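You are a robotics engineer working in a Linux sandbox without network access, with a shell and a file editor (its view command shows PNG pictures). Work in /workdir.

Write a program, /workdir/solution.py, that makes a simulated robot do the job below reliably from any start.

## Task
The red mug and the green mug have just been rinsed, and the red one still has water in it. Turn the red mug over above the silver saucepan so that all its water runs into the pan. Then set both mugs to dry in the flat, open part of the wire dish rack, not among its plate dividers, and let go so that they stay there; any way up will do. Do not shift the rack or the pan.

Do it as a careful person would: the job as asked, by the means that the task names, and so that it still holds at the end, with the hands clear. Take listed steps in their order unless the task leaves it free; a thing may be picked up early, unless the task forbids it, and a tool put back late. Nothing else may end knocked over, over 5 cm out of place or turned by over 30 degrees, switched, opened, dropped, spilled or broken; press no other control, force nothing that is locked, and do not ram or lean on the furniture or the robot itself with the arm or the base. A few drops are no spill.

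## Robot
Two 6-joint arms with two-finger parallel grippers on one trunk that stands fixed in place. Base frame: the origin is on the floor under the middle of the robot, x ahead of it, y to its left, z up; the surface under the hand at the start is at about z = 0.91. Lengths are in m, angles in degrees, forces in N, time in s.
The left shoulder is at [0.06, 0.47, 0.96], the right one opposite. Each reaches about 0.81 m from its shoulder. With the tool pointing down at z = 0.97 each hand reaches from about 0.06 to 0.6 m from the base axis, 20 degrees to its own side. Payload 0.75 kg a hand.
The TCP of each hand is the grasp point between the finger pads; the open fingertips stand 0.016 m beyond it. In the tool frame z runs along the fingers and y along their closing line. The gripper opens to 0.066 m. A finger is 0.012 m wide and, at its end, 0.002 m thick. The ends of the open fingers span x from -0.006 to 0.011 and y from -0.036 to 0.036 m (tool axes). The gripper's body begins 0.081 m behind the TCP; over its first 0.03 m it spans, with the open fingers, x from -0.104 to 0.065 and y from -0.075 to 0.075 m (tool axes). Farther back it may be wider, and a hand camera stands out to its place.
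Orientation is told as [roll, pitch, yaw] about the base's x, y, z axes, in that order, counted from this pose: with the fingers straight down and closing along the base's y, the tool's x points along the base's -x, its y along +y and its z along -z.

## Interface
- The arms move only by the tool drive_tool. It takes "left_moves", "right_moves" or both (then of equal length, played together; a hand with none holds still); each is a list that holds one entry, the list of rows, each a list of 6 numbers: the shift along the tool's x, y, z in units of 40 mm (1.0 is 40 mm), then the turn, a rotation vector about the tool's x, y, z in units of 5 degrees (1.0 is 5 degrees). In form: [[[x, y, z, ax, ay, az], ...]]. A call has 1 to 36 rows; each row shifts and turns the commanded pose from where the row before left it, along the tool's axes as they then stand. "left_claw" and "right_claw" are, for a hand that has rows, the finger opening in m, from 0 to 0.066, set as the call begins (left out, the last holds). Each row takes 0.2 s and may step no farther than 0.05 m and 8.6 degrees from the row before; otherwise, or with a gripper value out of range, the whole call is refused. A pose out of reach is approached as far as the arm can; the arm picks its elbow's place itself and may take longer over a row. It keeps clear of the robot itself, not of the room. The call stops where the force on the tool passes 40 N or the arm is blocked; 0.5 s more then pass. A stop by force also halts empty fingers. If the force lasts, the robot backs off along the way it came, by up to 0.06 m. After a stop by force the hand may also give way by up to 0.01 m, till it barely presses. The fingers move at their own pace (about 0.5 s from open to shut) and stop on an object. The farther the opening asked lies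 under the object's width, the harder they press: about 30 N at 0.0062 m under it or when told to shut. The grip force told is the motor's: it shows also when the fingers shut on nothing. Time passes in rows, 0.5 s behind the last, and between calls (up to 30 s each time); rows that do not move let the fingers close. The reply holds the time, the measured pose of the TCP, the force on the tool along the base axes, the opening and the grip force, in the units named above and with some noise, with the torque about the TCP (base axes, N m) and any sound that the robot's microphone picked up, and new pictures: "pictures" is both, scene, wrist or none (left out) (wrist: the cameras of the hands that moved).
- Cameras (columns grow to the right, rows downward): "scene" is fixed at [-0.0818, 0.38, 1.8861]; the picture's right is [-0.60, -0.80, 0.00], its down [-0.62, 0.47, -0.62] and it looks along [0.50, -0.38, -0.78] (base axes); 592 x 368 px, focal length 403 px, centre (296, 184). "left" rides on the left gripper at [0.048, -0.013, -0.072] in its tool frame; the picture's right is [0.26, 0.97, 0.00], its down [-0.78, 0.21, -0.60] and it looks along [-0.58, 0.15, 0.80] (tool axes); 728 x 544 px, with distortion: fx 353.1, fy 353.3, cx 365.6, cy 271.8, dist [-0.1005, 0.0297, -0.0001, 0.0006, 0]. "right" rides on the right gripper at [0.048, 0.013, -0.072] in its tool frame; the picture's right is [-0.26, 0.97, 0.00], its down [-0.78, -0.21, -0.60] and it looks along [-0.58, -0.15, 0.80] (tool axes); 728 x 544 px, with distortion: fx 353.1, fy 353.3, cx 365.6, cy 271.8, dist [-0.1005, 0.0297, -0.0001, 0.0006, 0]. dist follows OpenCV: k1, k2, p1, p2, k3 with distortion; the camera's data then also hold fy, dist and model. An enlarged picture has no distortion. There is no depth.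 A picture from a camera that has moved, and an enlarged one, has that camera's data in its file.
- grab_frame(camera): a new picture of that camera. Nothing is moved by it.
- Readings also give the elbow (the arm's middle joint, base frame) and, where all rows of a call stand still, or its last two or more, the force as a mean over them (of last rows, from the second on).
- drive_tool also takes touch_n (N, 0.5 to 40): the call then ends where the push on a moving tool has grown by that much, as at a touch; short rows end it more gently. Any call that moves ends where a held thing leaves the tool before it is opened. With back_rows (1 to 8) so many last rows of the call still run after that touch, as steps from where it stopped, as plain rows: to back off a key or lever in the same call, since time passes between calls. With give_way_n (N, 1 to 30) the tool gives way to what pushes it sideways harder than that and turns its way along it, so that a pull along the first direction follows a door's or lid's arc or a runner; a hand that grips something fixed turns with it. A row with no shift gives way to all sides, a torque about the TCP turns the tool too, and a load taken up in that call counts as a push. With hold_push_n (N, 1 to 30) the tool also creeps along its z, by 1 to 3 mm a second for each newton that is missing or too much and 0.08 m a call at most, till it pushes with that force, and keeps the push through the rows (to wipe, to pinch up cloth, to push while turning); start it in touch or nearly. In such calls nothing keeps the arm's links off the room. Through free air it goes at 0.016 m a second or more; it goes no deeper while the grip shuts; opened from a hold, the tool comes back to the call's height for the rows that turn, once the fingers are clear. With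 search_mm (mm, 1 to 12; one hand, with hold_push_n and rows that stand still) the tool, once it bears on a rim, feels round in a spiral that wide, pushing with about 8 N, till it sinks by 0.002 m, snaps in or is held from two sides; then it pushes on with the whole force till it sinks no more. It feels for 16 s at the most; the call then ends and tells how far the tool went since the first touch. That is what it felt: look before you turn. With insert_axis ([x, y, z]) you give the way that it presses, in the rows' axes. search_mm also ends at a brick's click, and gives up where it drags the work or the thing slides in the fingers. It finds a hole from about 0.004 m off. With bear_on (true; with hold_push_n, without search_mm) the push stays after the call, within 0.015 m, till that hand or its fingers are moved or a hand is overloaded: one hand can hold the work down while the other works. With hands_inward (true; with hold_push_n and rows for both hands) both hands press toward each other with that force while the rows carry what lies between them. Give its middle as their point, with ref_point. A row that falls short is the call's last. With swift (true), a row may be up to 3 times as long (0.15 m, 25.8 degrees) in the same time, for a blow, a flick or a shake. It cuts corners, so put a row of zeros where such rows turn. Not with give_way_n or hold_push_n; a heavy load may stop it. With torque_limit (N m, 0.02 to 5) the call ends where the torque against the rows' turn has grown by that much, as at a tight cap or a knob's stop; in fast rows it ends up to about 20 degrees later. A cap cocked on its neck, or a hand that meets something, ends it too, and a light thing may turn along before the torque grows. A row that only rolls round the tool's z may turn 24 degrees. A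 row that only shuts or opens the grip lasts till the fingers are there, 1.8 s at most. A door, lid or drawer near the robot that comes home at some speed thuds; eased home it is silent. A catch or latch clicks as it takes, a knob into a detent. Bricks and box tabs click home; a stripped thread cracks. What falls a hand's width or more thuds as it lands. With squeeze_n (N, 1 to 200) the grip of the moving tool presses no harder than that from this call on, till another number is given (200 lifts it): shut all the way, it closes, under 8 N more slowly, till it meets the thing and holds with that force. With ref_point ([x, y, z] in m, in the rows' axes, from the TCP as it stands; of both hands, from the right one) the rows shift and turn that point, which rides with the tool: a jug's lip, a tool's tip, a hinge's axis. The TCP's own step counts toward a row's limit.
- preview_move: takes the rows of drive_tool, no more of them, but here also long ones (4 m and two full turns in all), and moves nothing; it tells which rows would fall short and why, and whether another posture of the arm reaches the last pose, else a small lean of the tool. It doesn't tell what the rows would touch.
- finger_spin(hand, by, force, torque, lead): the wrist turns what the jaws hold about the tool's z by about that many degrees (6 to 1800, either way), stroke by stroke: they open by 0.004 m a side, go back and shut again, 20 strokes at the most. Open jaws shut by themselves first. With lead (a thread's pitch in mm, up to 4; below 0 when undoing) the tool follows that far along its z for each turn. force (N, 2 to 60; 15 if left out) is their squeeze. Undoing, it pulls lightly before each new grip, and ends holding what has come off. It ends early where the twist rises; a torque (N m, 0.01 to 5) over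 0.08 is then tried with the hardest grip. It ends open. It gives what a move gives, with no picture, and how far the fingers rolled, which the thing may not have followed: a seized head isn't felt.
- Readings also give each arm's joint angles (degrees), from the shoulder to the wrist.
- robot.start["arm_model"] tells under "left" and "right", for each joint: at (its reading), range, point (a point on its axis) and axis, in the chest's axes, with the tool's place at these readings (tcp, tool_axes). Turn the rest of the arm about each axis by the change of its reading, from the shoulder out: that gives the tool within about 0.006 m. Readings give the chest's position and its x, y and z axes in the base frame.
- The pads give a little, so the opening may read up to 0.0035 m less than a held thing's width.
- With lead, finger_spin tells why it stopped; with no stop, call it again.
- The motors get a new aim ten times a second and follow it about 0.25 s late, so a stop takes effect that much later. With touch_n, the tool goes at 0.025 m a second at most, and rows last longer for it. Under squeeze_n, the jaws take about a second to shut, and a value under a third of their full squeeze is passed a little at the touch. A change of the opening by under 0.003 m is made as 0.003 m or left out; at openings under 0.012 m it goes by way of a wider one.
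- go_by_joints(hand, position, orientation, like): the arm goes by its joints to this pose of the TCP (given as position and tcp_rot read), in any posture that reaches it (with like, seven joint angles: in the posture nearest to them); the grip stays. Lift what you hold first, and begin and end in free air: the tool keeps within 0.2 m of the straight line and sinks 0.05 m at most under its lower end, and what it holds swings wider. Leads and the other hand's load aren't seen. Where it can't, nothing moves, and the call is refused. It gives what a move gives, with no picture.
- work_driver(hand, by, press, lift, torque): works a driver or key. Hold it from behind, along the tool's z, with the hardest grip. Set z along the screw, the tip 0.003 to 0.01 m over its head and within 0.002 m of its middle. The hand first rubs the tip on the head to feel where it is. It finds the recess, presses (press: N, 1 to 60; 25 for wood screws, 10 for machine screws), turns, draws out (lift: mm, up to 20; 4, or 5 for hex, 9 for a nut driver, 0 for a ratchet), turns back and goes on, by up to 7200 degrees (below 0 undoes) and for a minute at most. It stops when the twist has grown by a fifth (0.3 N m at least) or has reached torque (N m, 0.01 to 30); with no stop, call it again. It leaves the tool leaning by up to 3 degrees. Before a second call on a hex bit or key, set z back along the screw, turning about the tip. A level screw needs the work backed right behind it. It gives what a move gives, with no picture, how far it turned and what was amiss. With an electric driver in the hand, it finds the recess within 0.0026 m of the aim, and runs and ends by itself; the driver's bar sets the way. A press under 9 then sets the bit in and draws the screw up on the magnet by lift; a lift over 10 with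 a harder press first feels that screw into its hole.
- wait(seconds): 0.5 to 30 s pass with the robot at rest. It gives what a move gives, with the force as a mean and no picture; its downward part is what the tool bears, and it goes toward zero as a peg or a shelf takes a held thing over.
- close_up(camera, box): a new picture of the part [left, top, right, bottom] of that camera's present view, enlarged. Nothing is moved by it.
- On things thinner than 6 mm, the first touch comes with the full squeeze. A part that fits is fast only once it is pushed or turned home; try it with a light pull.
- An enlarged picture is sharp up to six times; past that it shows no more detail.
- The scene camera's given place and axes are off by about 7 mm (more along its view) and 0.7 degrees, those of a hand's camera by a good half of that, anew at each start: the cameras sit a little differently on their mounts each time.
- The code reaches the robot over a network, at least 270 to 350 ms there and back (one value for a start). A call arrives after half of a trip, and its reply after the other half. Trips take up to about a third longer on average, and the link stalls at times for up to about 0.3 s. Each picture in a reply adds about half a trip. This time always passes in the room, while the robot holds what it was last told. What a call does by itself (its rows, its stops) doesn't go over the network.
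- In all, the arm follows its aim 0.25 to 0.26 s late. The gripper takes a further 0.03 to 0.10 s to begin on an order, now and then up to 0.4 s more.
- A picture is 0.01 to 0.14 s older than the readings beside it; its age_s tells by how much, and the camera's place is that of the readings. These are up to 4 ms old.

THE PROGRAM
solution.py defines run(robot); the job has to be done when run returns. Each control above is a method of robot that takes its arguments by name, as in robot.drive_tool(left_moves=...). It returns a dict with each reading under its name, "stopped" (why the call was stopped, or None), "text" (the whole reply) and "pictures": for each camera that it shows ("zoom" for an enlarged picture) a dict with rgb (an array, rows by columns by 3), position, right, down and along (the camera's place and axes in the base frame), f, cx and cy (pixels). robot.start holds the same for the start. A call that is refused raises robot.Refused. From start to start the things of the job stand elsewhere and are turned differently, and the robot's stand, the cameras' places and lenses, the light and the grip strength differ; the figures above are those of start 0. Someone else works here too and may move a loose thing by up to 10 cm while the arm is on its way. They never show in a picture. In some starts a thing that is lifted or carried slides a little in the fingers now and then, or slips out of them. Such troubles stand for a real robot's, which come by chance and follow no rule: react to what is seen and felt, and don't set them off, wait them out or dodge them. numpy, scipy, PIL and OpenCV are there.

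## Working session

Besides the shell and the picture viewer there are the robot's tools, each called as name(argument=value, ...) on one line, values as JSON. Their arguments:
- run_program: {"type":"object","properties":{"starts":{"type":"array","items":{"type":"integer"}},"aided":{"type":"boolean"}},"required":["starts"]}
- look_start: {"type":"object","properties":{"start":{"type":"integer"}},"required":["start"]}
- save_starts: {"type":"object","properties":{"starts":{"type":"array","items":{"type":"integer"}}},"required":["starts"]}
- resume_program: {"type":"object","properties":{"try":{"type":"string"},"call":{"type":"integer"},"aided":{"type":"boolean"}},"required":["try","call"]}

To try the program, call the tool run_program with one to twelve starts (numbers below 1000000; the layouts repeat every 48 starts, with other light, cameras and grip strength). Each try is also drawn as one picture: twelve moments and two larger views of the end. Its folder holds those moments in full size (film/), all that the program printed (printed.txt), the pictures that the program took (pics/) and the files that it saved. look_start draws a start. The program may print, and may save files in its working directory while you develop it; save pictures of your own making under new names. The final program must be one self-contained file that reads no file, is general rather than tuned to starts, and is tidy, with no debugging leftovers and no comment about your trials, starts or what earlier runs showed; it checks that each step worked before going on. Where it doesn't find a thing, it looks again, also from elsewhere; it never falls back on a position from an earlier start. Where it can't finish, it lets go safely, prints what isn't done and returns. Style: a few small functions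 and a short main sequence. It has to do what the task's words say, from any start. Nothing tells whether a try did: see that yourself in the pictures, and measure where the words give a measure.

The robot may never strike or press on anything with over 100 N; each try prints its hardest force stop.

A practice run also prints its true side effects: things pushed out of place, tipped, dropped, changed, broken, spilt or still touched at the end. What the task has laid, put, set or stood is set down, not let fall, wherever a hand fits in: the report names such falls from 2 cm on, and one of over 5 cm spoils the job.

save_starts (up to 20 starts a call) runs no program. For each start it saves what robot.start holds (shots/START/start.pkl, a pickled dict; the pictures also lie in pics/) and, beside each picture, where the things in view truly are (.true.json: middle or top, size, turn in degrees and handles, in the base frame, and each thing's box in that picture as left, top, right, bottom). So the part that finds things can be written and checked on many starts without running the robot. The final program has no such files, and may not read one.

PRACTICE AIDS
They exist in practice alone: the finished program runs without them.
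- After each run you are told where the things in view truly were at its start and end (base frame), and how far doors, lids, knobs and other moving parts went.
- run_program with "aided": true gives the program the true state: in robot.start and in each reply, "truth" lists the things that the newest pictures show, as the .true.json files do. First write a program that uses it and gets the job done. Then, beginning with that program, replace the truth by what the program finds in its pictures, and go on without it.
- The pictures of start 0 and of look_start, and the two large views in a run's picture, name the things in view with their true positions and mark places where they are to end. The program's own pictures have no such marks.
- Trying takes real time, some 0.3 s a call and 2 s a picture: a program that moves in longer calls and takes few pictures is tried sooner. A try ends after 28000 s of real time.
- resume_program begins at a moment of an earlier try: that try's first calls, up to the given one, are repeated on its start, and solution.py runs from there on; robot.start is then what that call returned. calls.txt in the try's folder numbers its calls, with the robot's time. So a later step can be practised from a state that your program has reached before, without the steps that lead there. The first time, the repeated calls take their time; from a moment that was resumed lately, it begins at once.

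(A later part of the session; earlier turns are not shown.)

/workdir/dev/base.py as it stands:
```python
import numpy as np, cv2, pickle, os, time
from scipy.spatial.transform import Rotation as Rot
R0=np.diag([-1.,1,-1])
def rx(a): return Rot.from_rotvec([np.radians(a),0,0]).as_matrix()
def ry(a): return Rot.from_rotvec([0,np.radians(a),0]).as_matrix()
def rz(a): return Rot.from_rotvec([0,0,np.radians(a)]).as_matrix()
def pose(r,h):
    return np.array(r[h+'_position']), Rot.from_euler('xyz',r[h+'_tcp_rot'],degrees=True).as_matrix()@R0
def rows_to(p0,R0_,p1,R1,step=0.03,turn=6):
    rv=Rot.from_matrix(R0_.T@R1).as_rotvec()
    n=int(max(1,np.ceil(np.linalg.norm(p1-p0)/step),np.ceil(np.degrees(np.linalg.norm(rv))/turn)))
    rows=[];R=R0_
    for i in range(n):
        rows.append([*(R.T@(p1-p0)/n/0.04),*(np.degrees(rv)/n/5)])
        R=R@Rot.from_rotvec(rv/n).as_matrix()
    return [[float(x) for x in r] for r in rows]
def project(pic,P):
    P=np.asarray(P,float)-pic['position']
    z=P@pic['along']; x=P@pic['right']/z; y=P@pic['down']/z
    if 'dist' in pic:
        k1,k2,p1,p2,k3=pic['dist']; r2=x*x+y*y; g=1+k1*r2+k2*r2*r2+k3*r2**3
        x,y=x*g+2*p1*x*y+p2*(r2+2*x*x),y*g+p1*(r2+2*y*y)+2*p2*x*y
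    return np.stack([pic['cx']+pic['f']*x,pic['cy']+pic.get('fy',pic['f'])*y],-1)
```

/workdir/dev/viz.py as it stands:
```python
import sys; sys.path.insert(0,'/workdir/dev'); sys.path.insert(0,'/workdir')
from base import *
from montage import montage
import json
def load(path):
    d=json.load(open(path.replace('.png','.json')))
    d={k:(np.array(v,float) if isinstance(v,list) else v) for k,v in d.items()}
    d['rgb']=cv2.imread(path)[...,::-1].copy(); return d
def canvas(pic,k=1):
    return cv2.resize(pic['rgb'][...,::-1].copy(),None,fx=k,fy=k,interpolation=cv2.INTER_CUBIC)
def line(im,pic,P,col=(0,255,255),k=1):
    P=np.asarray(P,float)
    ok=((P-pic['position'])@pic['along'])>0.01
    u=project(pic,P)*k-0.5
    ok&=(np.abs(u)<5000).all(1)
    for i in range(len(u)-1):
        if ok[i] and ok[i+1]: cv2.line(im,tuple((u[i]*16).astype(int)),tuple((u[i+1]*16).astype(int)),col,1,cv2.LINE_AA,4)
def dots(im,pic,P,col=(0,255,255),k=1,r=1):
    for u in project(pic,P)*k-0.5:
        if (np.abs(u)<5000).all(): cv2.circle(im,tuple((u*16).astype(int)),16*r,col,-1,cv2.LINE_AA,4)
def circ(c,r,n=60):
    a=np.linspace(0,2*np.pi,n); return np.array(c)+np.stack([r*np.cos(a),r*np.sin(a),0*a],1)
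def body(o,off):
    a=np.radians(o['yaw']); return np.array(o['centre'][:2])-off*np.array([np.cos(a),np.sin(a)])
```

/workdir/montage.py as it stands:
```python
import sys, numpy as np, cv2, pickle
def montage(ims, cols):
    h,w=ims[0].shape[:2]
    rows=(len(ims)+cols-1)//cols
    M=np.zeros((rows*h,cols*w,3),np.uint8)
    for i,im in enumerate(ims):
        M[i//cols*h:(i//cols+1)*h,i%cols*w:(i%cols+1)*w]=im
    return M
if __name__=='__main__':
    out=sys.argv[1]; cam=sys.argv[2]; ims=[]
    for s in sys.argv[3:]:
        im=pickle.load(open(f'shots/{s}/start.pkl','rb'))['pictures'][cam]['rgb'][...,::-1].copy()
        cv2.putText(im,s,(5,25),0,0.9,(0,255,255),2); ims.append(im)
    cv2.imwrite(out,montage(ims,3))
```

View /workdir/v/a.png

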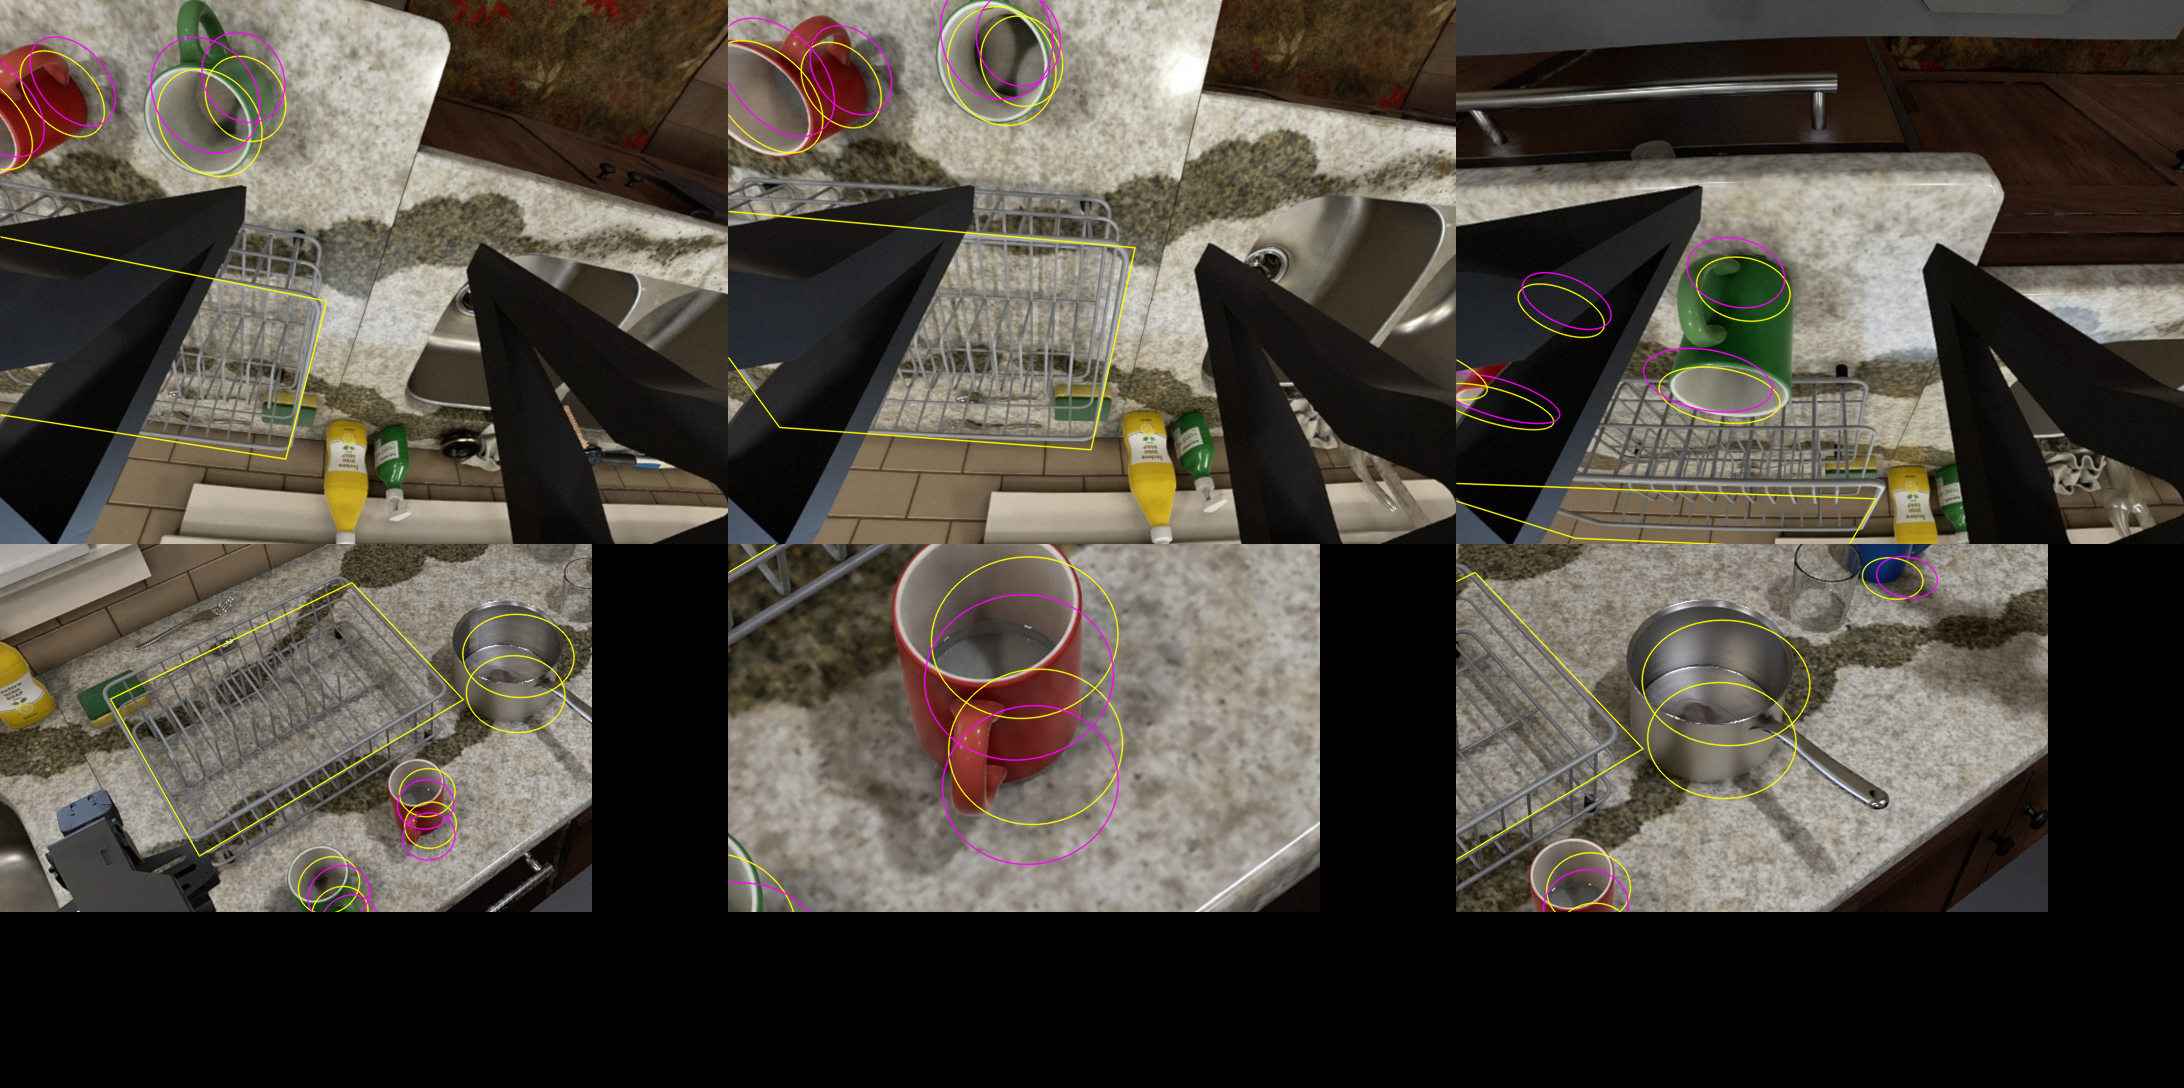

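```bash
cd /workdir; cat > dev/kin0.py <<'E'
L1,L2,L3,BEND=0.3059,0.300,0.1997,11.3
SH={'left':np.array([0.06,0.47,0.96]),'right':np.array([0.06,-0.47,0.96])}
def fk(h,q):
    y,a1,a2,b5,b6,b7=q
    Y=rz(y); E=SH[h]+Y@ry(a1)@[0,0,L1]; F=Y@ry(a2); W=E+F@[0,0,L2]; R=F@rz(b5)@ry(b6)@rz(b7)
    return W+R[:,2]*L3,R
def ik(h,p,R,near=None):
    d=p-R[:,2]*L3-SH[h]; D=np.linalg.norm(d)
    if D>L1+L2: return None
    y=np.degrees(np.arctan2(d[1],d[0]))
    a1=np.degrees(np.arctan2(np.hypot(*d[:2]),d[2])-np.arccos((L1**2+D*D-L2**2)/(2*L1*D)))
    a2=a1+180-np.degrees(np.arccos((L1**2+L2**2-D*D)/(2*L1*L2)))
    M=(rz(y)@ry(a2)).T@R
    b=np.degrees([np.arctan2(M[1,2],M[0,2]),np.arccos(np.clip(M[2,2],-1,1)),np.arctan2(M[2,1],-M[2,0])])
    return np.array([y,a1,a2,*b])
def joints(r,h):
    j=r[h+'_joint angles']; s=1 if h=='right' else -1
    return np.array([s*j[0],j[1]+BEND,j[1]+j[3],s*j[4],j[5],s*j[6]])
class Arm:
    def __init__(s,robot,h):
        s.robot,s.h=robot,h; s.r=robot.start; s.p,s.R=pose(s.r,h); s.log=[]
    def path(s,poses,step=0.03,turn=6,**kw):
        rows=[];p,R=s.p,s.R
        for q,Q in poses:
            q=np.array(q,float); rows+=rows_to(p,R,q,Q,step,turn); p,R=q,Q
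        if 'claw' in kw: kw[s.h+'_claw']=kw.pop('claw')
        for i in range(0,len(rows),36):
            k=dict(kw)
            if i+36<len(rows): k.pop('pictures',None)
            s.r=s.robot.drive_tool(**{s.h+'_moves':[rows[i:i+36]]},**k); s.log.append(s.r)
            if s.r['stopped'] or 'out of reach' in s.r['text']:
                print('STOP',s.r['stopped'],[l for l in s.r['text'].split('\n') if 'reach' in l]); s.p,s.R=pose(s.r,s.h); return False
        s.p,s.R=p,R; return True
    def line(s,p,R,**kw): return s.path([(p,R)],**kw)
    def joint(s,p,R,**kw):
        q0=ik(s.h,s.p,s.R); q1=ik(s.h,np.array(p,float),R)
        n=int(np.abs(q1-q0).max()/4)+1
        return s.path([fk(s.h,q0+(q1-q0)*(i+1)/n) for i in range(n)],**kw)
    def show(s,tag=''):
        q,Q=pose(s.r,s.h)
        print(tag,'t',s.r['t'],'pos',q,'err',np.round((q-s.p)*1000,1),np.round(np.degrees(Rot.from_matrix(Q@s.R.T).as_rotvec()),1),'F',s.r[s.h+'_wrist_force'],'w',s.r[s.h+'_gripper_width'],s.r[s.h+'_gripper_force'],'q',np.round(joints(s.r,s.h)))
def zoom(robot,c,half):
    sc=robot.start['pictures']['scene']
    u=project(sc,c); h=half*sc['f']/((np.array(c)-sc['position'])@sc['along'])
    return robot.close_up(camera='scene',box=[int(max(0,u[0]-h)),int(max(0,u[1]-h)),int(min(592,u[0]+h)),int(min(368,u[1]+h))])
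def unit(v): v=np.array(v,float); return v/np.linalg.norm(v)
E
cat dev/base.py dev/kin0.py > solution.py; cat >> solution.py <<'E'
def run(robot):
    s=robot.start; sc=s['pictures']['scene']
    A=Arm(robot,'left'); out=[]
    for h in ('left','right'): print(fk(h,joints(s,h))[0],s[h+'_position'],ik(h,*pose(s,h)),joints(s,h))
    p=np.array([0.42,0.15,1.13]); c=p+[0,0,0.08]; v=unit(c-sc['position'])
    z=unit(np.array([0,0,-1])+v*v[2]); 
    for y in (v,np.cross(v,z),-np.cross(v,z)):
        R=np.stack([np.cross(y,z),y,z],1); print(ik('left',p,R))
        q=ik('left',p,R)
        if q is None or q[4]>124: continue
        for claw in (0.066,0.0):
            A.joint(p,R,claw=claw,pictures='wrist'); A.show()
            A.line(p,R,claw=claw,pictures='wrist')
            out.append((A.r,zoom(robot,p-z*0.11,0.15)))
    pickle.dump(out,open('log.pkl','wb'))
E
```

```text
(no output)
```

run_program(starts=[11])

```text
start 11: the program ran to its end; ended at 37 s after 19 calls; force stops 0; side effects: none; picture: runs/005_start11/film.png
truly, at the start (base frame, m): mug middle [0.361, -0.095, 0.957], turned -118.0 degrees; saucepan middle [0.757, -0.237, 0.977], turned 6.0 degrees; dish rack top [0.562, 0.103, 0.934], turned -83.0 degrees; mug middle [0.367, 0.071, 0.957], turned -151.0 degrees; tumbler middle [0.6, -0.475, 0.956], turned -90.0 degrees; mug middle [0.61, -0.61, 0.957], turned -120.0 degrees
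truly, at the end (base frame, m): mug middle [0.361, -0.095, 0.957], turned -118.0 degrees; saucepan middle [0.757, -0.237, 0.977], turned 6.0 degrees; dish rack top [0.562, 0.103, 0.934], turned -83.0 degrees; mug middle [0.367, 0.071, 0.957], turned -151.0 degrees; dish rack middle [0.645, 0.113, 0.973], turned -83.0 degrees; tumbler middle [0.6, -0.475, 0.956], turned -90.0 degrees; mug middle [0.61, -0.61, 0.957], turned -120.0 degrees
[0.30104079 0.47009075 1.15750246] [0.3005, 0.4704, 1.1576] [ 1.76724456e-01 -8.05440139e+00  7.16568159e+01 -1.03559133e-01
  1.08743634e+02  2.43440989e-01] [ 1.000e-01 -7.900e+00  7.170e+01 -1.000e-01  1.088e+02  2.000e-01]
[ 0.30105856 -0.47032975  1.15849338] [0.3008, -0.4703, 1.1587] [ 1.18052810e-02 -8.06002429e+00  7.14337597e+01 -1.05939486e-01
  1.08766056e+02 -1.22275595e-01] [ 0.000e+00 -7.900e+00  7.150e+01 -1.000e-01  1.089e+02 -1.000e-01]
[-34.9122762   25.36838832  75.23864381 -16.41311399  87.49687963
 -47.19948384]
 t 4.5 pos [0.4184 0.1515 1.1268] err [-1.6  1.5 -3.2] [ 0.8  0.5 -0. ] F [-13.9, 12.3, -11.0] w 0.0659 0.1 q [-35.  26.  76. -16.  88. -47.]
 t 7.9 pos [0.4192 0.1498 1.1275] err [-0.8 -0.2 -2.5] [ 0.7  0.1 -0. ] F [-3.1, 2.3, -0.4] w 0.0 16.6 q [-35.  26.  75. -16.  88. -47.]
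[ -34.9122762    25.36838832   75.23864381  -16.41311399   87.49687963
 -137.19948384]
 t 15.3 pos [0.421  0.1501 1.1275] err [ 1.   0.1 -2.5] [ 0.7 -0.3 -0.1] F [-0.7, 1.4, 0.5] w 0.0659 0.2 q [ -35.   26.   75.  -16.   88. -137.]
 t 18.6 pos [0.4205 0.1502 1.1272] err [ 0.5  0.2 -2.8] [ 0.7 -0.1 -0.1] F [-11.5, 8.0, -8.9] w 0.0 15.6 q [ -35.   26.   75.  -16.   88. -137.]
[-34.9122762   25.36838832  75.23864381 -16.41311399  87.49687963
  42.80051616]
 t 31.7 pos [0.4208 0.1493 1.128 ] err [ 0.8 -0.7 -2. ] [0.6 0.1 0.1] F [-3.1, 2.6, -1.9] w 0.0659 0.0 q [-35.  26.  75. -16.  88.  42.]
 t 35.0 pos [0.4207 0.15   1.1276] err [ 0.7 -0.  -2.4] [0.8 0.1 0.1] F [-12.4, 9.6, -11.3] w 0.0 16.2 q [-35.  26.  75. -16.  88.  42.]
```

```bash
cd /workdir; python3 - <<'E'
import sys; sys.path.insert(0,'dev')
from viz import *
log=pickle.load(open('runs/005_start11/log.pkl','rb'))
ims=[]
for i in (0,2,3,4):
    r,z=log[i]; pic=z['pictures']['zoom']; p,R=pose(r,'left')
    # rectify onto the tool plane facing the camera
    ax=0 if i<2 else 1
    g=np.arange(-0.15,0.15,0.0004); zz=np.arange(-0.25,0.05,0.0004)
    G,Z=np.meshgrid(g,zz); P=p+G[...,None]*R[:,ax]+Z[...,None]*R[:,2]
    u=project(pic,P).astype(np.float32)-0.5
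    im=cv2.remap(pic['rgb'][...,::-1].copy(),u[...,0],u[...,1],cv2.INTER_CUBIC)
    im=(255*(im/255.)**0.6).astype(np.uint8)
    for v in np.arange(-0.14,0.15,0.02):
        x=int((v+0.15)/0.0004); cv2.line(im,(x,0),(x,750),(0,200,255) if abs(v)<1e-6 else (120,120,60),1); cv2.putText(im,'%d'%round(v*1000),(x,745),0,0.4,(0,255,255))
    for v in np.arange(-0.24,0.05,0.02):
        x=int((v+0.25)/0.0004); cv2.line(im,(0,x),(750,x),(0,200,255) if abs(v)<1e-6 else (120,120,60),1); cv2.putText(im,'%d'%round(v*1000),(0,x),0,0.4,(0,255,255))
    ims.append(im)
cv2.imwrite('v/a.png',montage(ims,2))
E
```

```text
(no output)
```

View /workdir/v/a.png

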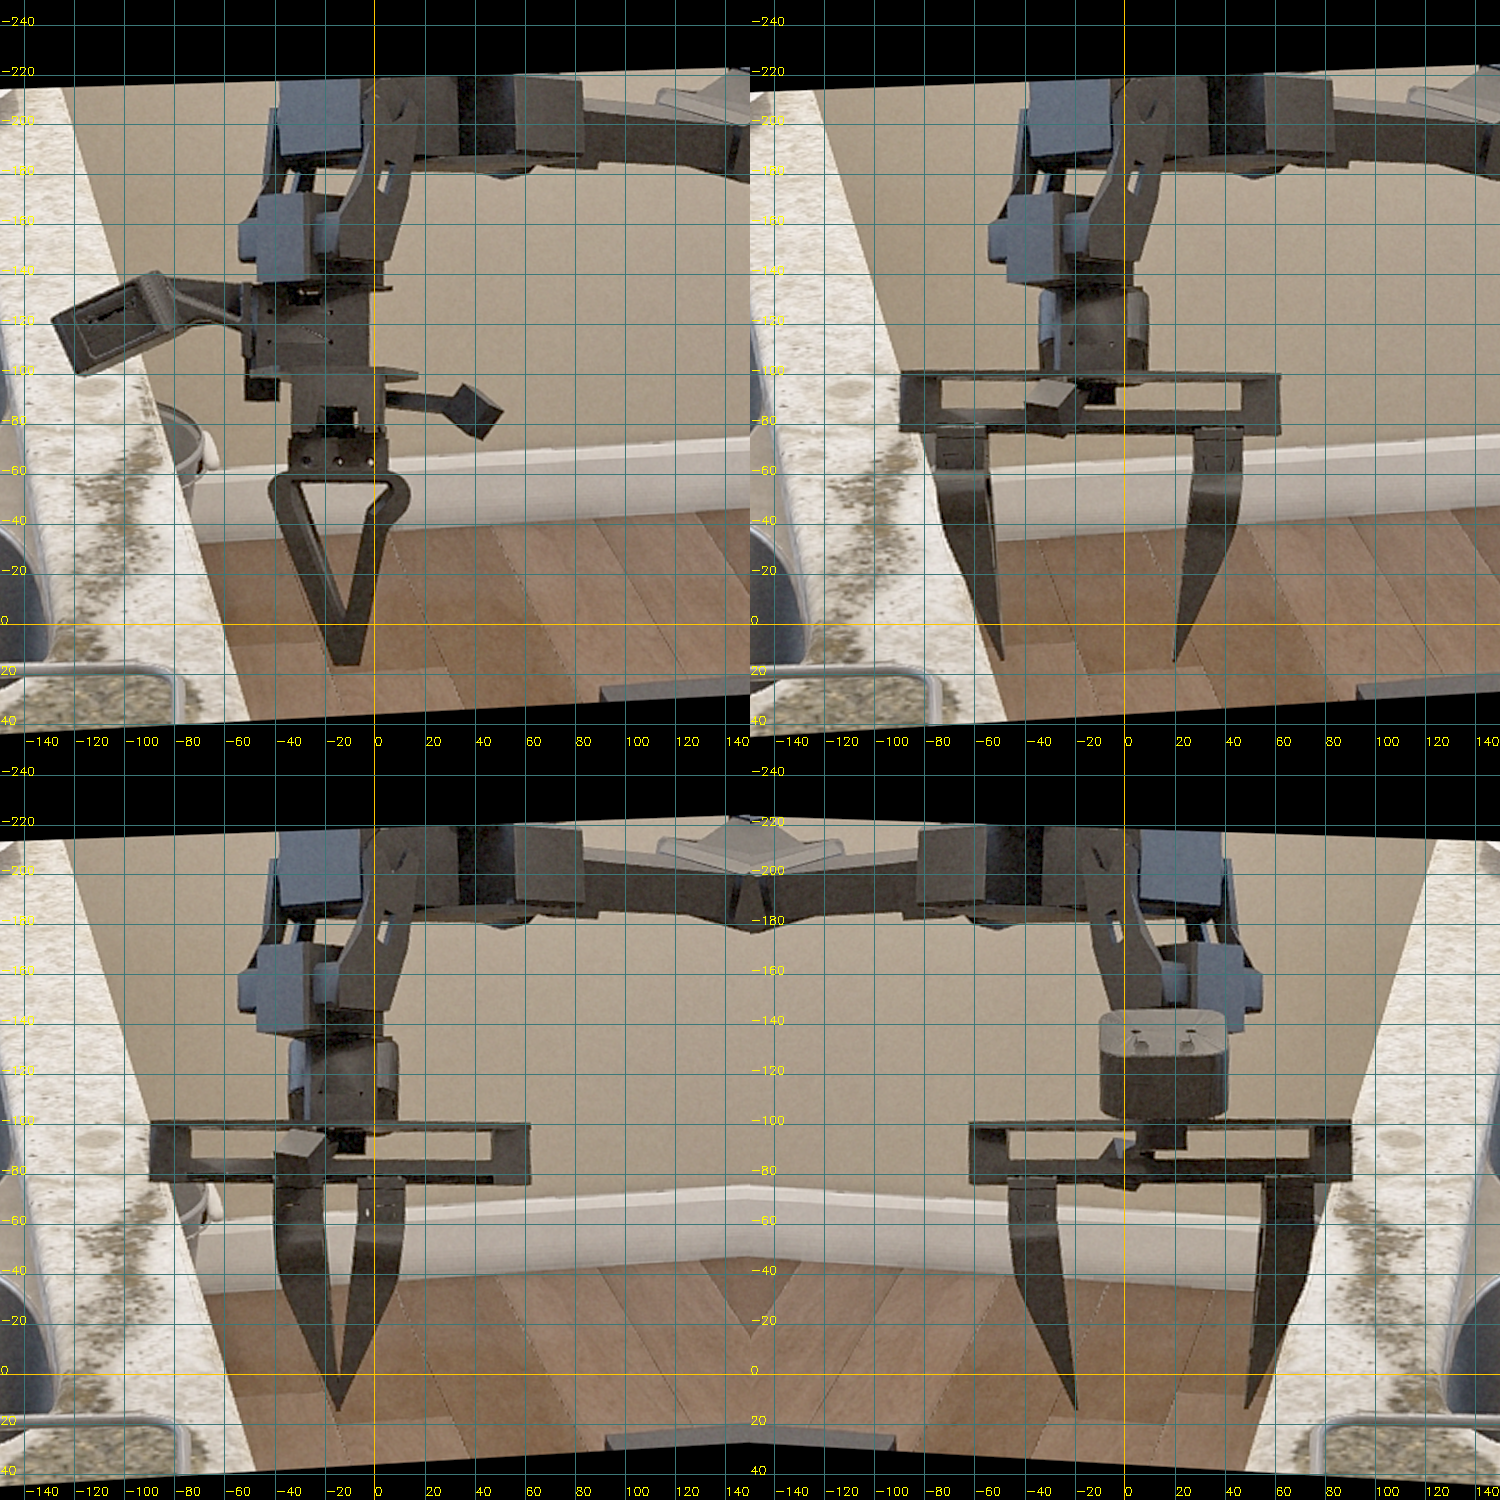

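```bash
cd /workdir; python3 - <<'E'
import sys; sys.path.insert(0,'dev')
from viz import *
def tint(rgb,c):
    r,g,b=np.moveaxis(rgb.astype(np.float32),2,0)
    return (r-np.maximum(g,b))/(r+g+12) if c=='red' else (g-np.maximum(r,b))/(r+g+12)
ims=[]
for s in range(0,60):
    st=pickle.load(open(f'shots/{s}/start.pkl','rb')); pic=st['pictures']['scene']
    T=[o for o in json.load(open(f'shots/{s}/pics/000_scene.true.json'))['things'] if o['name']=='mug' and o['centre'][1]>-0.4]
    T.sort(key=lambda o:o['centre'][1]); out=[]
    for o,c in zip(T,('red','green')):
        l,t,r,b=o['box']; x=tint(pic['rgb'],c)[t:b,l:r]
        out.append(np.round(np.percentile(x,[5,75,85,95]),2))
    print(s,*out,np.median(pic['rgb'].reshape(-1,3),0)) if s%3==0 else 0
for s in (2,9,10,14,17,31):
    st=pickle.load(open(f'shots/{s}/start.pkl','rb')); pic=st['pictures']['scene']
    a=np.clip(tint(pic['rgb'],'red')/0.6,0,1); b=np.clip(tint(pic['rgb'],'green')/0.25+0.2,0,1)
    ims.append((np.stack([0*a,b,a],-1)*255).astype(np.uint8))
cv2.imwrite('v/a.png',montage(ims,3))
E
```

```text
0 [0.01 0.31 0.41 0.5 ] [-0.03  0.06  0.16  0.22] [106.  95.  80.]
3 [0.01 0.46 0.62 0.68] [-0.03  0.09  0.18  0.27] [124. 114.  95.]
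6 [0.04 0.66 0.69 0.72] [-0.05  0.1   0.23  0.34] [121. 107.  88.]
9 [0.03 0.32 0.47 0.57] [-0.05 -0.    0.06  0.14] [126. 112.  87.]
12 [0.01 0.31 0.46 0.59] [-0.04  0.29  0.34  0.37] [104.  91.  72.]
15 [0.04 0.63 0.68 0.71] [-0.05  0.18  0.3   0.32] [148. 129. 103.]
18 [0.03 0.58 0.62 0.66] [-0.04  0.09  0.36  0.48] [145. 125.  93.]
21 [0.03 0.39 0.52 0.64] [-0.05  0.12  0.19  0.23] [134. 115.  85.]
24 [0.02 0.45 0.65 0.71] [-0.02  0.12  0.28  0.36] [124. 112.  91.]
27 [0.03 0.32 0.46 0.57] [-0.06  0.04  0.13  0.22] [118. 102.  78.]
30 [0.01 0.59 0.64 0.67] [-0.02  0.17  0.3   0.33] [135. 120.  96.]
33 [0.02 0.29 0.46 0.63] [-0.04  0.03  0.11  0.17] [114.  99.  77.]
36 [0.04 0.54 0.64 0.69] [-0.06  0.13  0.24  0.28] [131. 109.  78.]
39 [0.04 0.32 0.41 0.53] [-0.15  0.11  0.21  0.24] [97. 85. 68.]
42 [0.04 0.52 0.65 0.69] [-0.05  0.23  0.35  0.39] [102.  90.  69.]
45 [0.04 0.45 0.63 0.67] [-0.05  0.13  0.19  0.28] [122. 106.  85.]
48 [0.02 0.33 0.42 0.5 ] [-0.05 -0.    0.05  0.14] [142. 126. 104.]
51 [0.04 0.63 0.69 0.74] [-0.06  0.12  0.24  0.31] [103.  89.  68.]
54 [0.04 0.56 0.65 0.7 ] [-0.06  0.35  0.36  0.39] [107.  91.  72.]
57 [0.03 0.44 0.6  0.65] [-0.03  0.36  0.38  0.4 ] [94. 83. 73.]
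```

View /workdir/v/a.png

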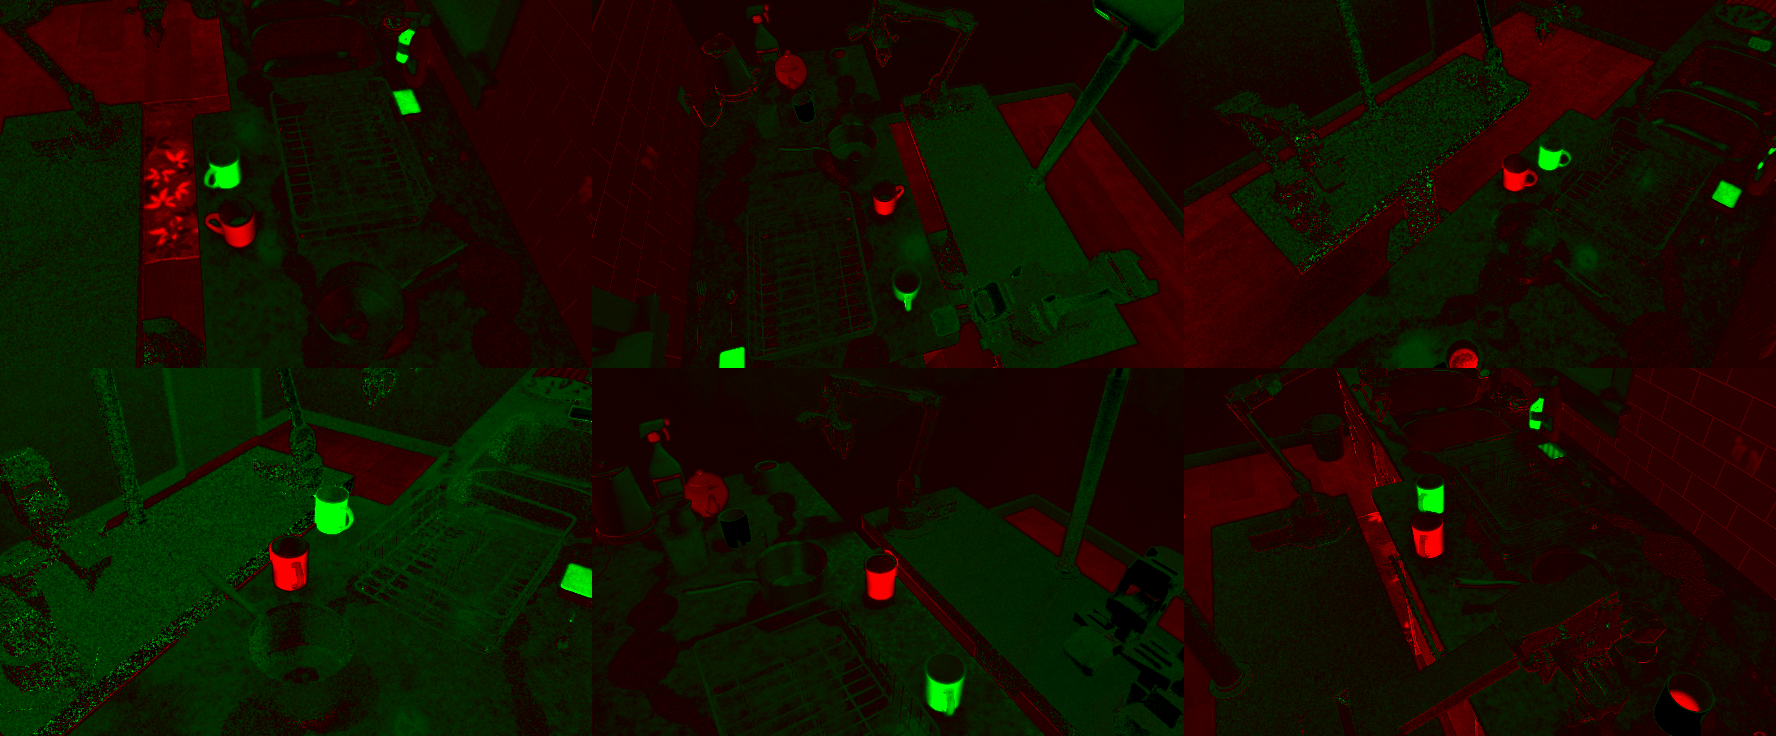

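```bash
cd /workdir; cat dev/base.py dev/kin0.py > solution.py; cat >> solution.py <<'E'
def run(robot):
    s=robot.start; out={}; mv={}
    for h,sg in(('left',1),('right',-1)):
        p,R=pose(s,h); q=ik(h,p,R); rows=[]
        for i in range(12):
            P,Q=fk(h,q+[sg*80*(i+1)/12,0,0,0,0,0]); rows+=rows_to(p,R,P,Q,0.05,8.5); p,R=P,Q
        mv[h+'_moves']=[rows]
    r=robot.drive_tool(pictures='scene',**mv); out['scene']=r['pictures']['scene']; T=r['truth']; out['truth']=T
    if 'reach' in r['text']: print(r['text'])
    out['tiles']=[robot.close_up(camera='scene',box=[x,y,x+296,y+184])['pictures']['zoom'] for y in(0,184) for x in(0,296)]
    def body(o,off):
        a=np.radians(o['yaw']); return np.array(o['centre'])-off*np.array([np.cos(a),np.sin(a),0])
    mugs=sorted([o for o in T if o['name']=='mug' and o['centre'][1]>-0.4],key=lambda o:o['centre'][1])
    for c,o in zip(('red','green'),mugs): out[c]=zoom(robot,body(o,0.019),0.1)['pictures']['zoom']
    for o in T:
        if o['name']=='saucepan': out['pan']=zoom(robot,body(o,0.0825),0.16)['pictures']['zoom']
        if o['name']=='dish rack' and 'top' in o:
            a=np.radians(o['yaw']+90); out['rack']=zoom(robot,np.array(o['top'])+[0.083*np.cos(a),0.083*np.sin(a),0.03],0.22)['pictures']['zoom']
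    pickle.dump(out,open('data.pkl','wb'))
E
```

```text
(no output)
```

run_program(starts=[2,4,6,9,10,14,17,18,19,27,31,46], aided=true)

```text
start 2: the program ran to its end; ended at 7 s after 9 calls; force stops 0; side effects: none; picture: runs/006_start2/film.png
truly, at the start (base frame, m): mug middle [0.419, 0.01, 0.957], turned 171.0 degrees; saucepan middle [0.734, -0.233, 0.977], turned 16.0 degrees; dish rack top [0.637, 0.15, 0.934], turned -90.0 degrees; mug middle [0.41, 0.17, 0.957], turned -134.0 degrees; tumbler middle [0.65, -0.425, 0.956], turned -90.0 degrees; mug middle [0.66, -0.56, 0.957], turned -120.0 degrees; mug middle [0.48, -0.818, 0.957], turned -90.0 degrees
truly, at the end (base frame, m): mug middle [0.419, 0.01, 0.957], turned 171.0 degrees; saucepan middle [0.734, -0.233, 0.977], turned 16.0 degrees; dish rack top [0.637, 0.15, 0.934], turned -90.0 degrees; mug middle [0.41, 0.17, 0.957], turned -134.0 degrees; mug middle [0.48, -0.818, 0.957], turned -90.0 degrees

start 4: the program ran to its end; ended at 7 s after 9 calls; force stops 0; side effects: none; picture: runs/006_start4/film.png
truly, at the start (base frame, m): mug middle [0.373, 0.019, 0.957], turned 33.0 degrees; saucepan middle [0.695, -0.169, 0.977], turned 1.0 degrees; dish rack top [0.733, 0.274, 0.934], turned 87.0 degrees; mug middle [0.403, 0.313, 0.957], turned 101.0 degrees; mug middle [0.43, -0.718, 0.957], turned -90.0 degrees; mug middle [0.61, -0.46, 0.957], turned -120.0 degrees; tumbler middle [0.6, -0.325, 0.956], turned -90.0 degrees; teapot lid middle [0.65, -0.674, 1.039], turned -90.0 degrees; dish rack middle [0.65, 0.278, 0.973], turned 87.0 degrees; teapot middle [0.65, -0.67, 0.969], turned -90.0 degrees; crockery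 cupboard drawer middle [0.54, -0.495, 0.785], slid to 0.0 (shut 0.0, open 0.487)
truly, at the end (base frame, m): mug middle [0.373, 0.019, 0.957], turned 33.0 degrees; saucepan middle [0.695, -0.169, 0.977], turned 1.0 degrees; dish rack top [0.733, 0.274, 0.934], turned 87.0 degrees; mug middle [0.403, 0.313, 0.957], turned 101.0 degrees; mug middle [0.43, -0.718, 0.957], turned -90.0 degrees
truly, parts that move: crockery cupboard drawer slides from 0 (shut) to 487 (open) mm: 0 at the start, 0 to 0 on the way, 0 at the end

start 6: the program ran to its end; ended at 7 s after 9 calls; force stops 0; side effects: none; picture: runs/006_start6/film.png
truly, at the start (base frame, m): mug middle [0.409, -0.1, 0.957], turned 17.0 degrees; saucepan middle [0.68, -0.286, 0.977], turned -14.0 degrees; dish rack top [0.622, 0.132, 0.934], turned -87.0 degrees; mug middle [0.436, 0.254, 0.957], turned 153.0 degrees; tumbler middle [0.65, -0.475, 0.956], turned -90.0 degrees; mug middle [0.66, -0.61, 0.957], turned -120.0 degrees
truly, at the end (base frame, m): mug middle [0.409, -0.1, 0.957], turned 17.0 degrees; saucepan middle [0.68, -0.286, 0.977], turned -14.0 degrees; dish rack top [0.622, 0.132, 0.934], turned -87.0 degrees; mug middle [0.436, 0.254, 0.957], turned 153.0 degrees

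start 9: the program ran to its end; ended at 7 s after 9 calls; force stops 0; side effects: none; picture: runs/006_start9/film.png
truly, at the start (base frame, m): mug middle [0.382, 0.001, 0.957], turned -166.0 degrees; saucepan middle [0.547, -0.223, 0.977], turned -2.0 degrees; dish rack top [0.587, 0.2, 0.934], turned -90.0 degrees; mug middle [0.408, 0.319, 0.957], turned 79.0 degrees; mug middle [0.43, -0.768, 0.957], turned -90.0 degrees; mug middle [0.61, -0.51, 0.957], turned -120.0 degrees; tumbler middle [0.6, -0.375, 0.956], turned -90.0 degrees; teapot lid middle [0.65, -0.724, 1.039], turned -90.0 degrees; crockery cupboard drawer middle [0.54, -0.545, 0.785], slid to 0.0 (shut 0.0, open 0.487)
truly, at the end (base frame, m): mug middle [0.382, 0.001, 0.957], turned -166.0 degrees; saucepan middle [0.547, -0.223, 0.977], turned -2.0 degrees; dish rack top [0.587, 0.2, 0.934], turned -90.0 degrees; mug middle [0.408, 0.319, 0.957], turned 79.0 degrees; mug middle [0.43, -0.768, 0.957], turned -90.0 degrees
truly, parts that move: crockery cupboard drawer slides from 0 (shut) to 487 (open) mm: 0 at the start, 0 to 0 on the way, 0 at the end

start 10: the program ran to its end; ended at 8 s after 9 calls; force stops 0; side effects: none; picture: runs/006_start10/film.png
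truly, at the start (base frame, m): mug middle [0.531, 0.031, 0.957], turned 12.0 degrees; saucepan middle [0.762, -0.174, 0.977], turned -9.0 degrees; dish rack top [0.737, 0.2, 0.934], turned -90.0 degrees; mug middle [0.564, 0.176, 0.957], turned 4.0 degrees; mug middle [0.58, -0.768, 0.957], turned -90.0 degrees
truly, at the end (base frame, m): mug middle [0.531, 0.031, 0.957], turned 12.0 degrees; saucepan middle [0.762, -0.174, 0.977], turned -9.0 degrees; dish rack top [0.737, 0.2, 0.934], turned -90.0 degrees; mug middle [0.564, 0.176, 0.957], turned 4.0 degrees

start 14: the program ran to its end; ended at 7 s after 9 calls; force stops 0; side effects: none; picture: runs/006_start14/film.png
truly, at the start (base frame, m): mug middle [0.381, -0.042, 0.957], turned -36.0 degrees; saucepan middle [0.462, -0.236, 0.977], turned 173.0 degrees; dish rack top [0.755, 0.188, 0.934], turned 85.0 degrees; mug middle [0.346, 0.198, 0.957], turned -17.0 degrees; tumbler middle [0.6, -0.475, 0.956], turned -90.0 degrees; mug middle [0.61, -0.61, 0.957], turned -120.0 degrees
truly, at the end (base frame, m): mug middle [0.381, -0.042, 0.957], turned -36.0 degrees; saucepan middle [0.462, -0.236, 0.977], turned 173.0 degrees; dish rack top [0.755, 0.188, 0.934], turned 85.0 degrees; mug middle [0.346, 0.198, 0.957], turned -17.0 degrees; mug middle [0.43, -0.868, 0.957], turned -90.0 degrees

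start 17: the program ran to its end; ended at 7 s after 9 calls; force stops 0; side effects: none; picture: runs/006_start17/film.png
truly, at the start (base frame, m): mug middle [0.347, -0.138, 0.957], turned -136.0 degrees; saucepan middle [0.638, -0.221, 0.977], turned 2.0 degrees; dish rack top [0.587, 0.15, 0.934], turned -90.0 degrees; mug middle [0.42, 0.243, 0.957], turned 64.0 degrees; tumbler middle [0.6, -0.425, 0.956], turned -90.0 degrees; mug middle [0.61, -0.56, 0.957], turned -120.0 degrees; mug middle [0.43, -0.818, 0.957], turned -90.0 degrees
truly, at the end (base frame, m): mug middle [0.347, -0.138, 0.957], turned -136.0 degrees; saucepan middle [0.638, -0.221, 0.977], turned 2.0 degrees; dish rack top [0.587, 0.15, 0.934], turned -90.0 degrees; mug middle [0.42, 0.243, 0.957], turned 64.0 degrees; mug middle [0.43, -0.818, 0.957], turned -90.0 degrees

start 18: the program ran to its end; ended at 7 s after 9 calls; force stops 0; side effects: none; picture: runs/006_start18/film.png
truly, at the start (base frame, m): mug middle [0.401, 0.042, 0.957], turned -46.0 degrees; saucepan middle [0.684, -0.167, 0.977], turned -7.0 degrees; dish rack top [0.739, 0.233, 0.934], turned 89.0 degrees; mug middle [0.336, 0.277, 0.957], turned -60.0 degrees; mug middle [0.43, -0.768, 0.957], turned -90.0 degrees; mug middle [0.61, -0.51, 0.957], turned -120.0 degrees; tumbler middle [0.6, -0.375, 0.956], turned -90.0 degrees; teapot lid middle [0.65, -0.724, 1.039], turned -90.0 degrees; crockery cupboard drawer middle [0.54, -0.545, 0.785], slid to 0.0 (shut 0.0, open 0.487)
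truly, at the end (base frame, m): mug middle [0.401, 0.042, 0.957], turned -46.0 degrees; saucepan middle [0.684, -0.167, 0.977], turned -7.0 degrees; dish rack top [0.739, 0.233, 0.934], turned 89.0 degrees; mug middle [0.336, 0.277, 0.957], turned -60.0 degrees; mug middle [0.43, -0.768, 0.957], turned -90.0 degrees
truly, parts that move: crockery cupboard drawer slides from 0 (shut) to 487 (open) mm: 0 at the start, 0 to 0 on the way, 0 at the end

start 19: the program ran to its end; ended at 7 s after 8 calls; force stops 0; side effects: none; picture: runs/006_start19/film.png
truly, at the start (base frame, m): mug middle [0.347, -0.014, 0.957], turned -102.0 degrees; saucepan middle [0.608, -0.302, 0.977], turned 6.0 degrees; mug middle [0.357, 0.246, 0.957], turned 43.0 degrees; tumbler middle [0.55, -0.475, 0.956], turned -90.0 degrees; mug middle [0.56, -0.61, 0.957], turned -120.0 degrees; mug middle [0.38, -0.868, 0.957], turned -90.0 degrees
truly, at the end (base frame, m): mug middle [0.347, -0.014, 0.957], turned -102.0 degrees; saucepan middle [0.608, -0.302, 0.977], turned 6.0 degrees; mug middle [0.357, 0.246, 0.957], turned 43.0 degrees; mug middle [0.38, -0.868, 0.957], turned -90.0 degrees

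start 27: the program ran to its end; ended at 7 s after 9 calls; force stops 0; side effects: none; picture: runs/006_start27/film.png
truly, at the start (base frame, m): mug middle [0.323, 0.026, 0.957], turned 16.0 degrees; saucepan middle [0.64, -0.191, 0.977], turned -1.0 degrees; dish rack top [0.545, 0.182, 0.934], turned -92.0 degrees; mug middle [0.378, 0.177, 0.957], turned -69.0 degrees; mug middle [0.56, -0.51, 0.957], turned -120.0 degrees; tumbler middle [0.55, -0.375, 0.956], turned -90.0 degrees; mug middle [0.38, -0.768, 0.957], turned -90.0 degrees; teapot lid middle [0.6, -0.724, 1.039], turned -90.0 degrees; teapot middle [0.6, -0.72, 0.969], turned -90.0 degrees
truly, at the end (base frame, m): mug middle [0.323, 0.026, 0.957], turned 16.0 degrees; saucepan middle [0.64, -0.191, 0.977], turned -1.0 degrees; dish rack top [0.545, 0.182, 0.934], turned -92.0 degrees; mug middle [0.378, 0.177, 0.957], turned -69.0 degrees; mug middle [0.38, -0.768, 0.957], turned -90.0 degrees

start 31: the program ran to its end; ended at 7 s after 9 calls; force stops 0; side effects: none; picture: runs/006_start31/film.png
truly, at the start (base frame, m): mug middle [0.305, 0.125, 0.957], turned -122.0 degrees; saucepan middle [0.449, -0.163, 0.977], turned 163.0 degrees; dish rack top [0.537, 0.2, 0.934], turned -90.0 degrees; mug middle [0.37, 0.29, 0.957], turned -134.0 degrees; mug middle [0.56, -0.51, 0.957], turned -120.0 degrees; tumbler middle [0.55, -0.375, 0.956], turned -90.0 degrees; mug middle [0.38, -0.768, 0.957], turned -90.0 degrees; teapot lid middle [0.6, -0.724, 1.039], turned -90.0 degrees; teapot middle [0.6, -0.72, 0.969], turned -90.0 degrees
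truly, at the end (base frame, m): mug middle [0.305, 0.125, 0.957], turned -122.0 degrees; saucepan middle [0.449, -0.163, 0.977], turned 163.0 degrees; dish rack top [0.537, 0.2, 0.934], turned -90.0 degrees; mug middle [0.37, 0.29, 0.957], turned -134.0 degrees; mug middle [0.38, -0.768, 0.957], turned -90.0 degrees

start 46: the program ran to its end; ended at 7 s after 8 calls; force stops 0; side effects: none; picture: runs/006_start46/film.png
truly, at the start (base frame, m): mug middle [0.421, -0.084, 0.957], turned -158.0 degrees; saucepan middle [0.632, -0.255, 0.977], turned 177.0 degrees; mug middle [0.375, 0.266, 0.957], turned 91.0 degrees; tumbler middle [0.65, -0.475, 0.956], turned -90.0 degrees; mug middle [0.66, -0.61, 0.957], turned -120.0 degrees
truly, at the end (base frame, m): mug middle [0.421, -0.084, 0.957], turned -158.0 degrees; saucepan middle [0.632, -0.255, 0.977], turned 177.0 degrees; mug middle [0.375, 0.266, 0.957], turned 91.0 degrees
```

```bash
ls /workdir/runs
```

```text
004_start0
005_start11
006_start10
006_start14
006_start17
006_start18
006_start19
006_start2
006_start27
006_start31
006_start4
006_start46
006_start6
006_start9
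```

```bash
cd /workdir; python3 - <<'E'
import sys; sys.path.insert(0,'dev')
from viz import *
ims=[]
for s in (2,14,18,6):
    d=pickle.load(open(f'runs/006_start{s}/data.pkl','rb'))
    ims.append(canvas(d['rack'],1.5))
cv2.imwrite('v/a.png',montage(ims,2))
E
```

```text
(no output)
```

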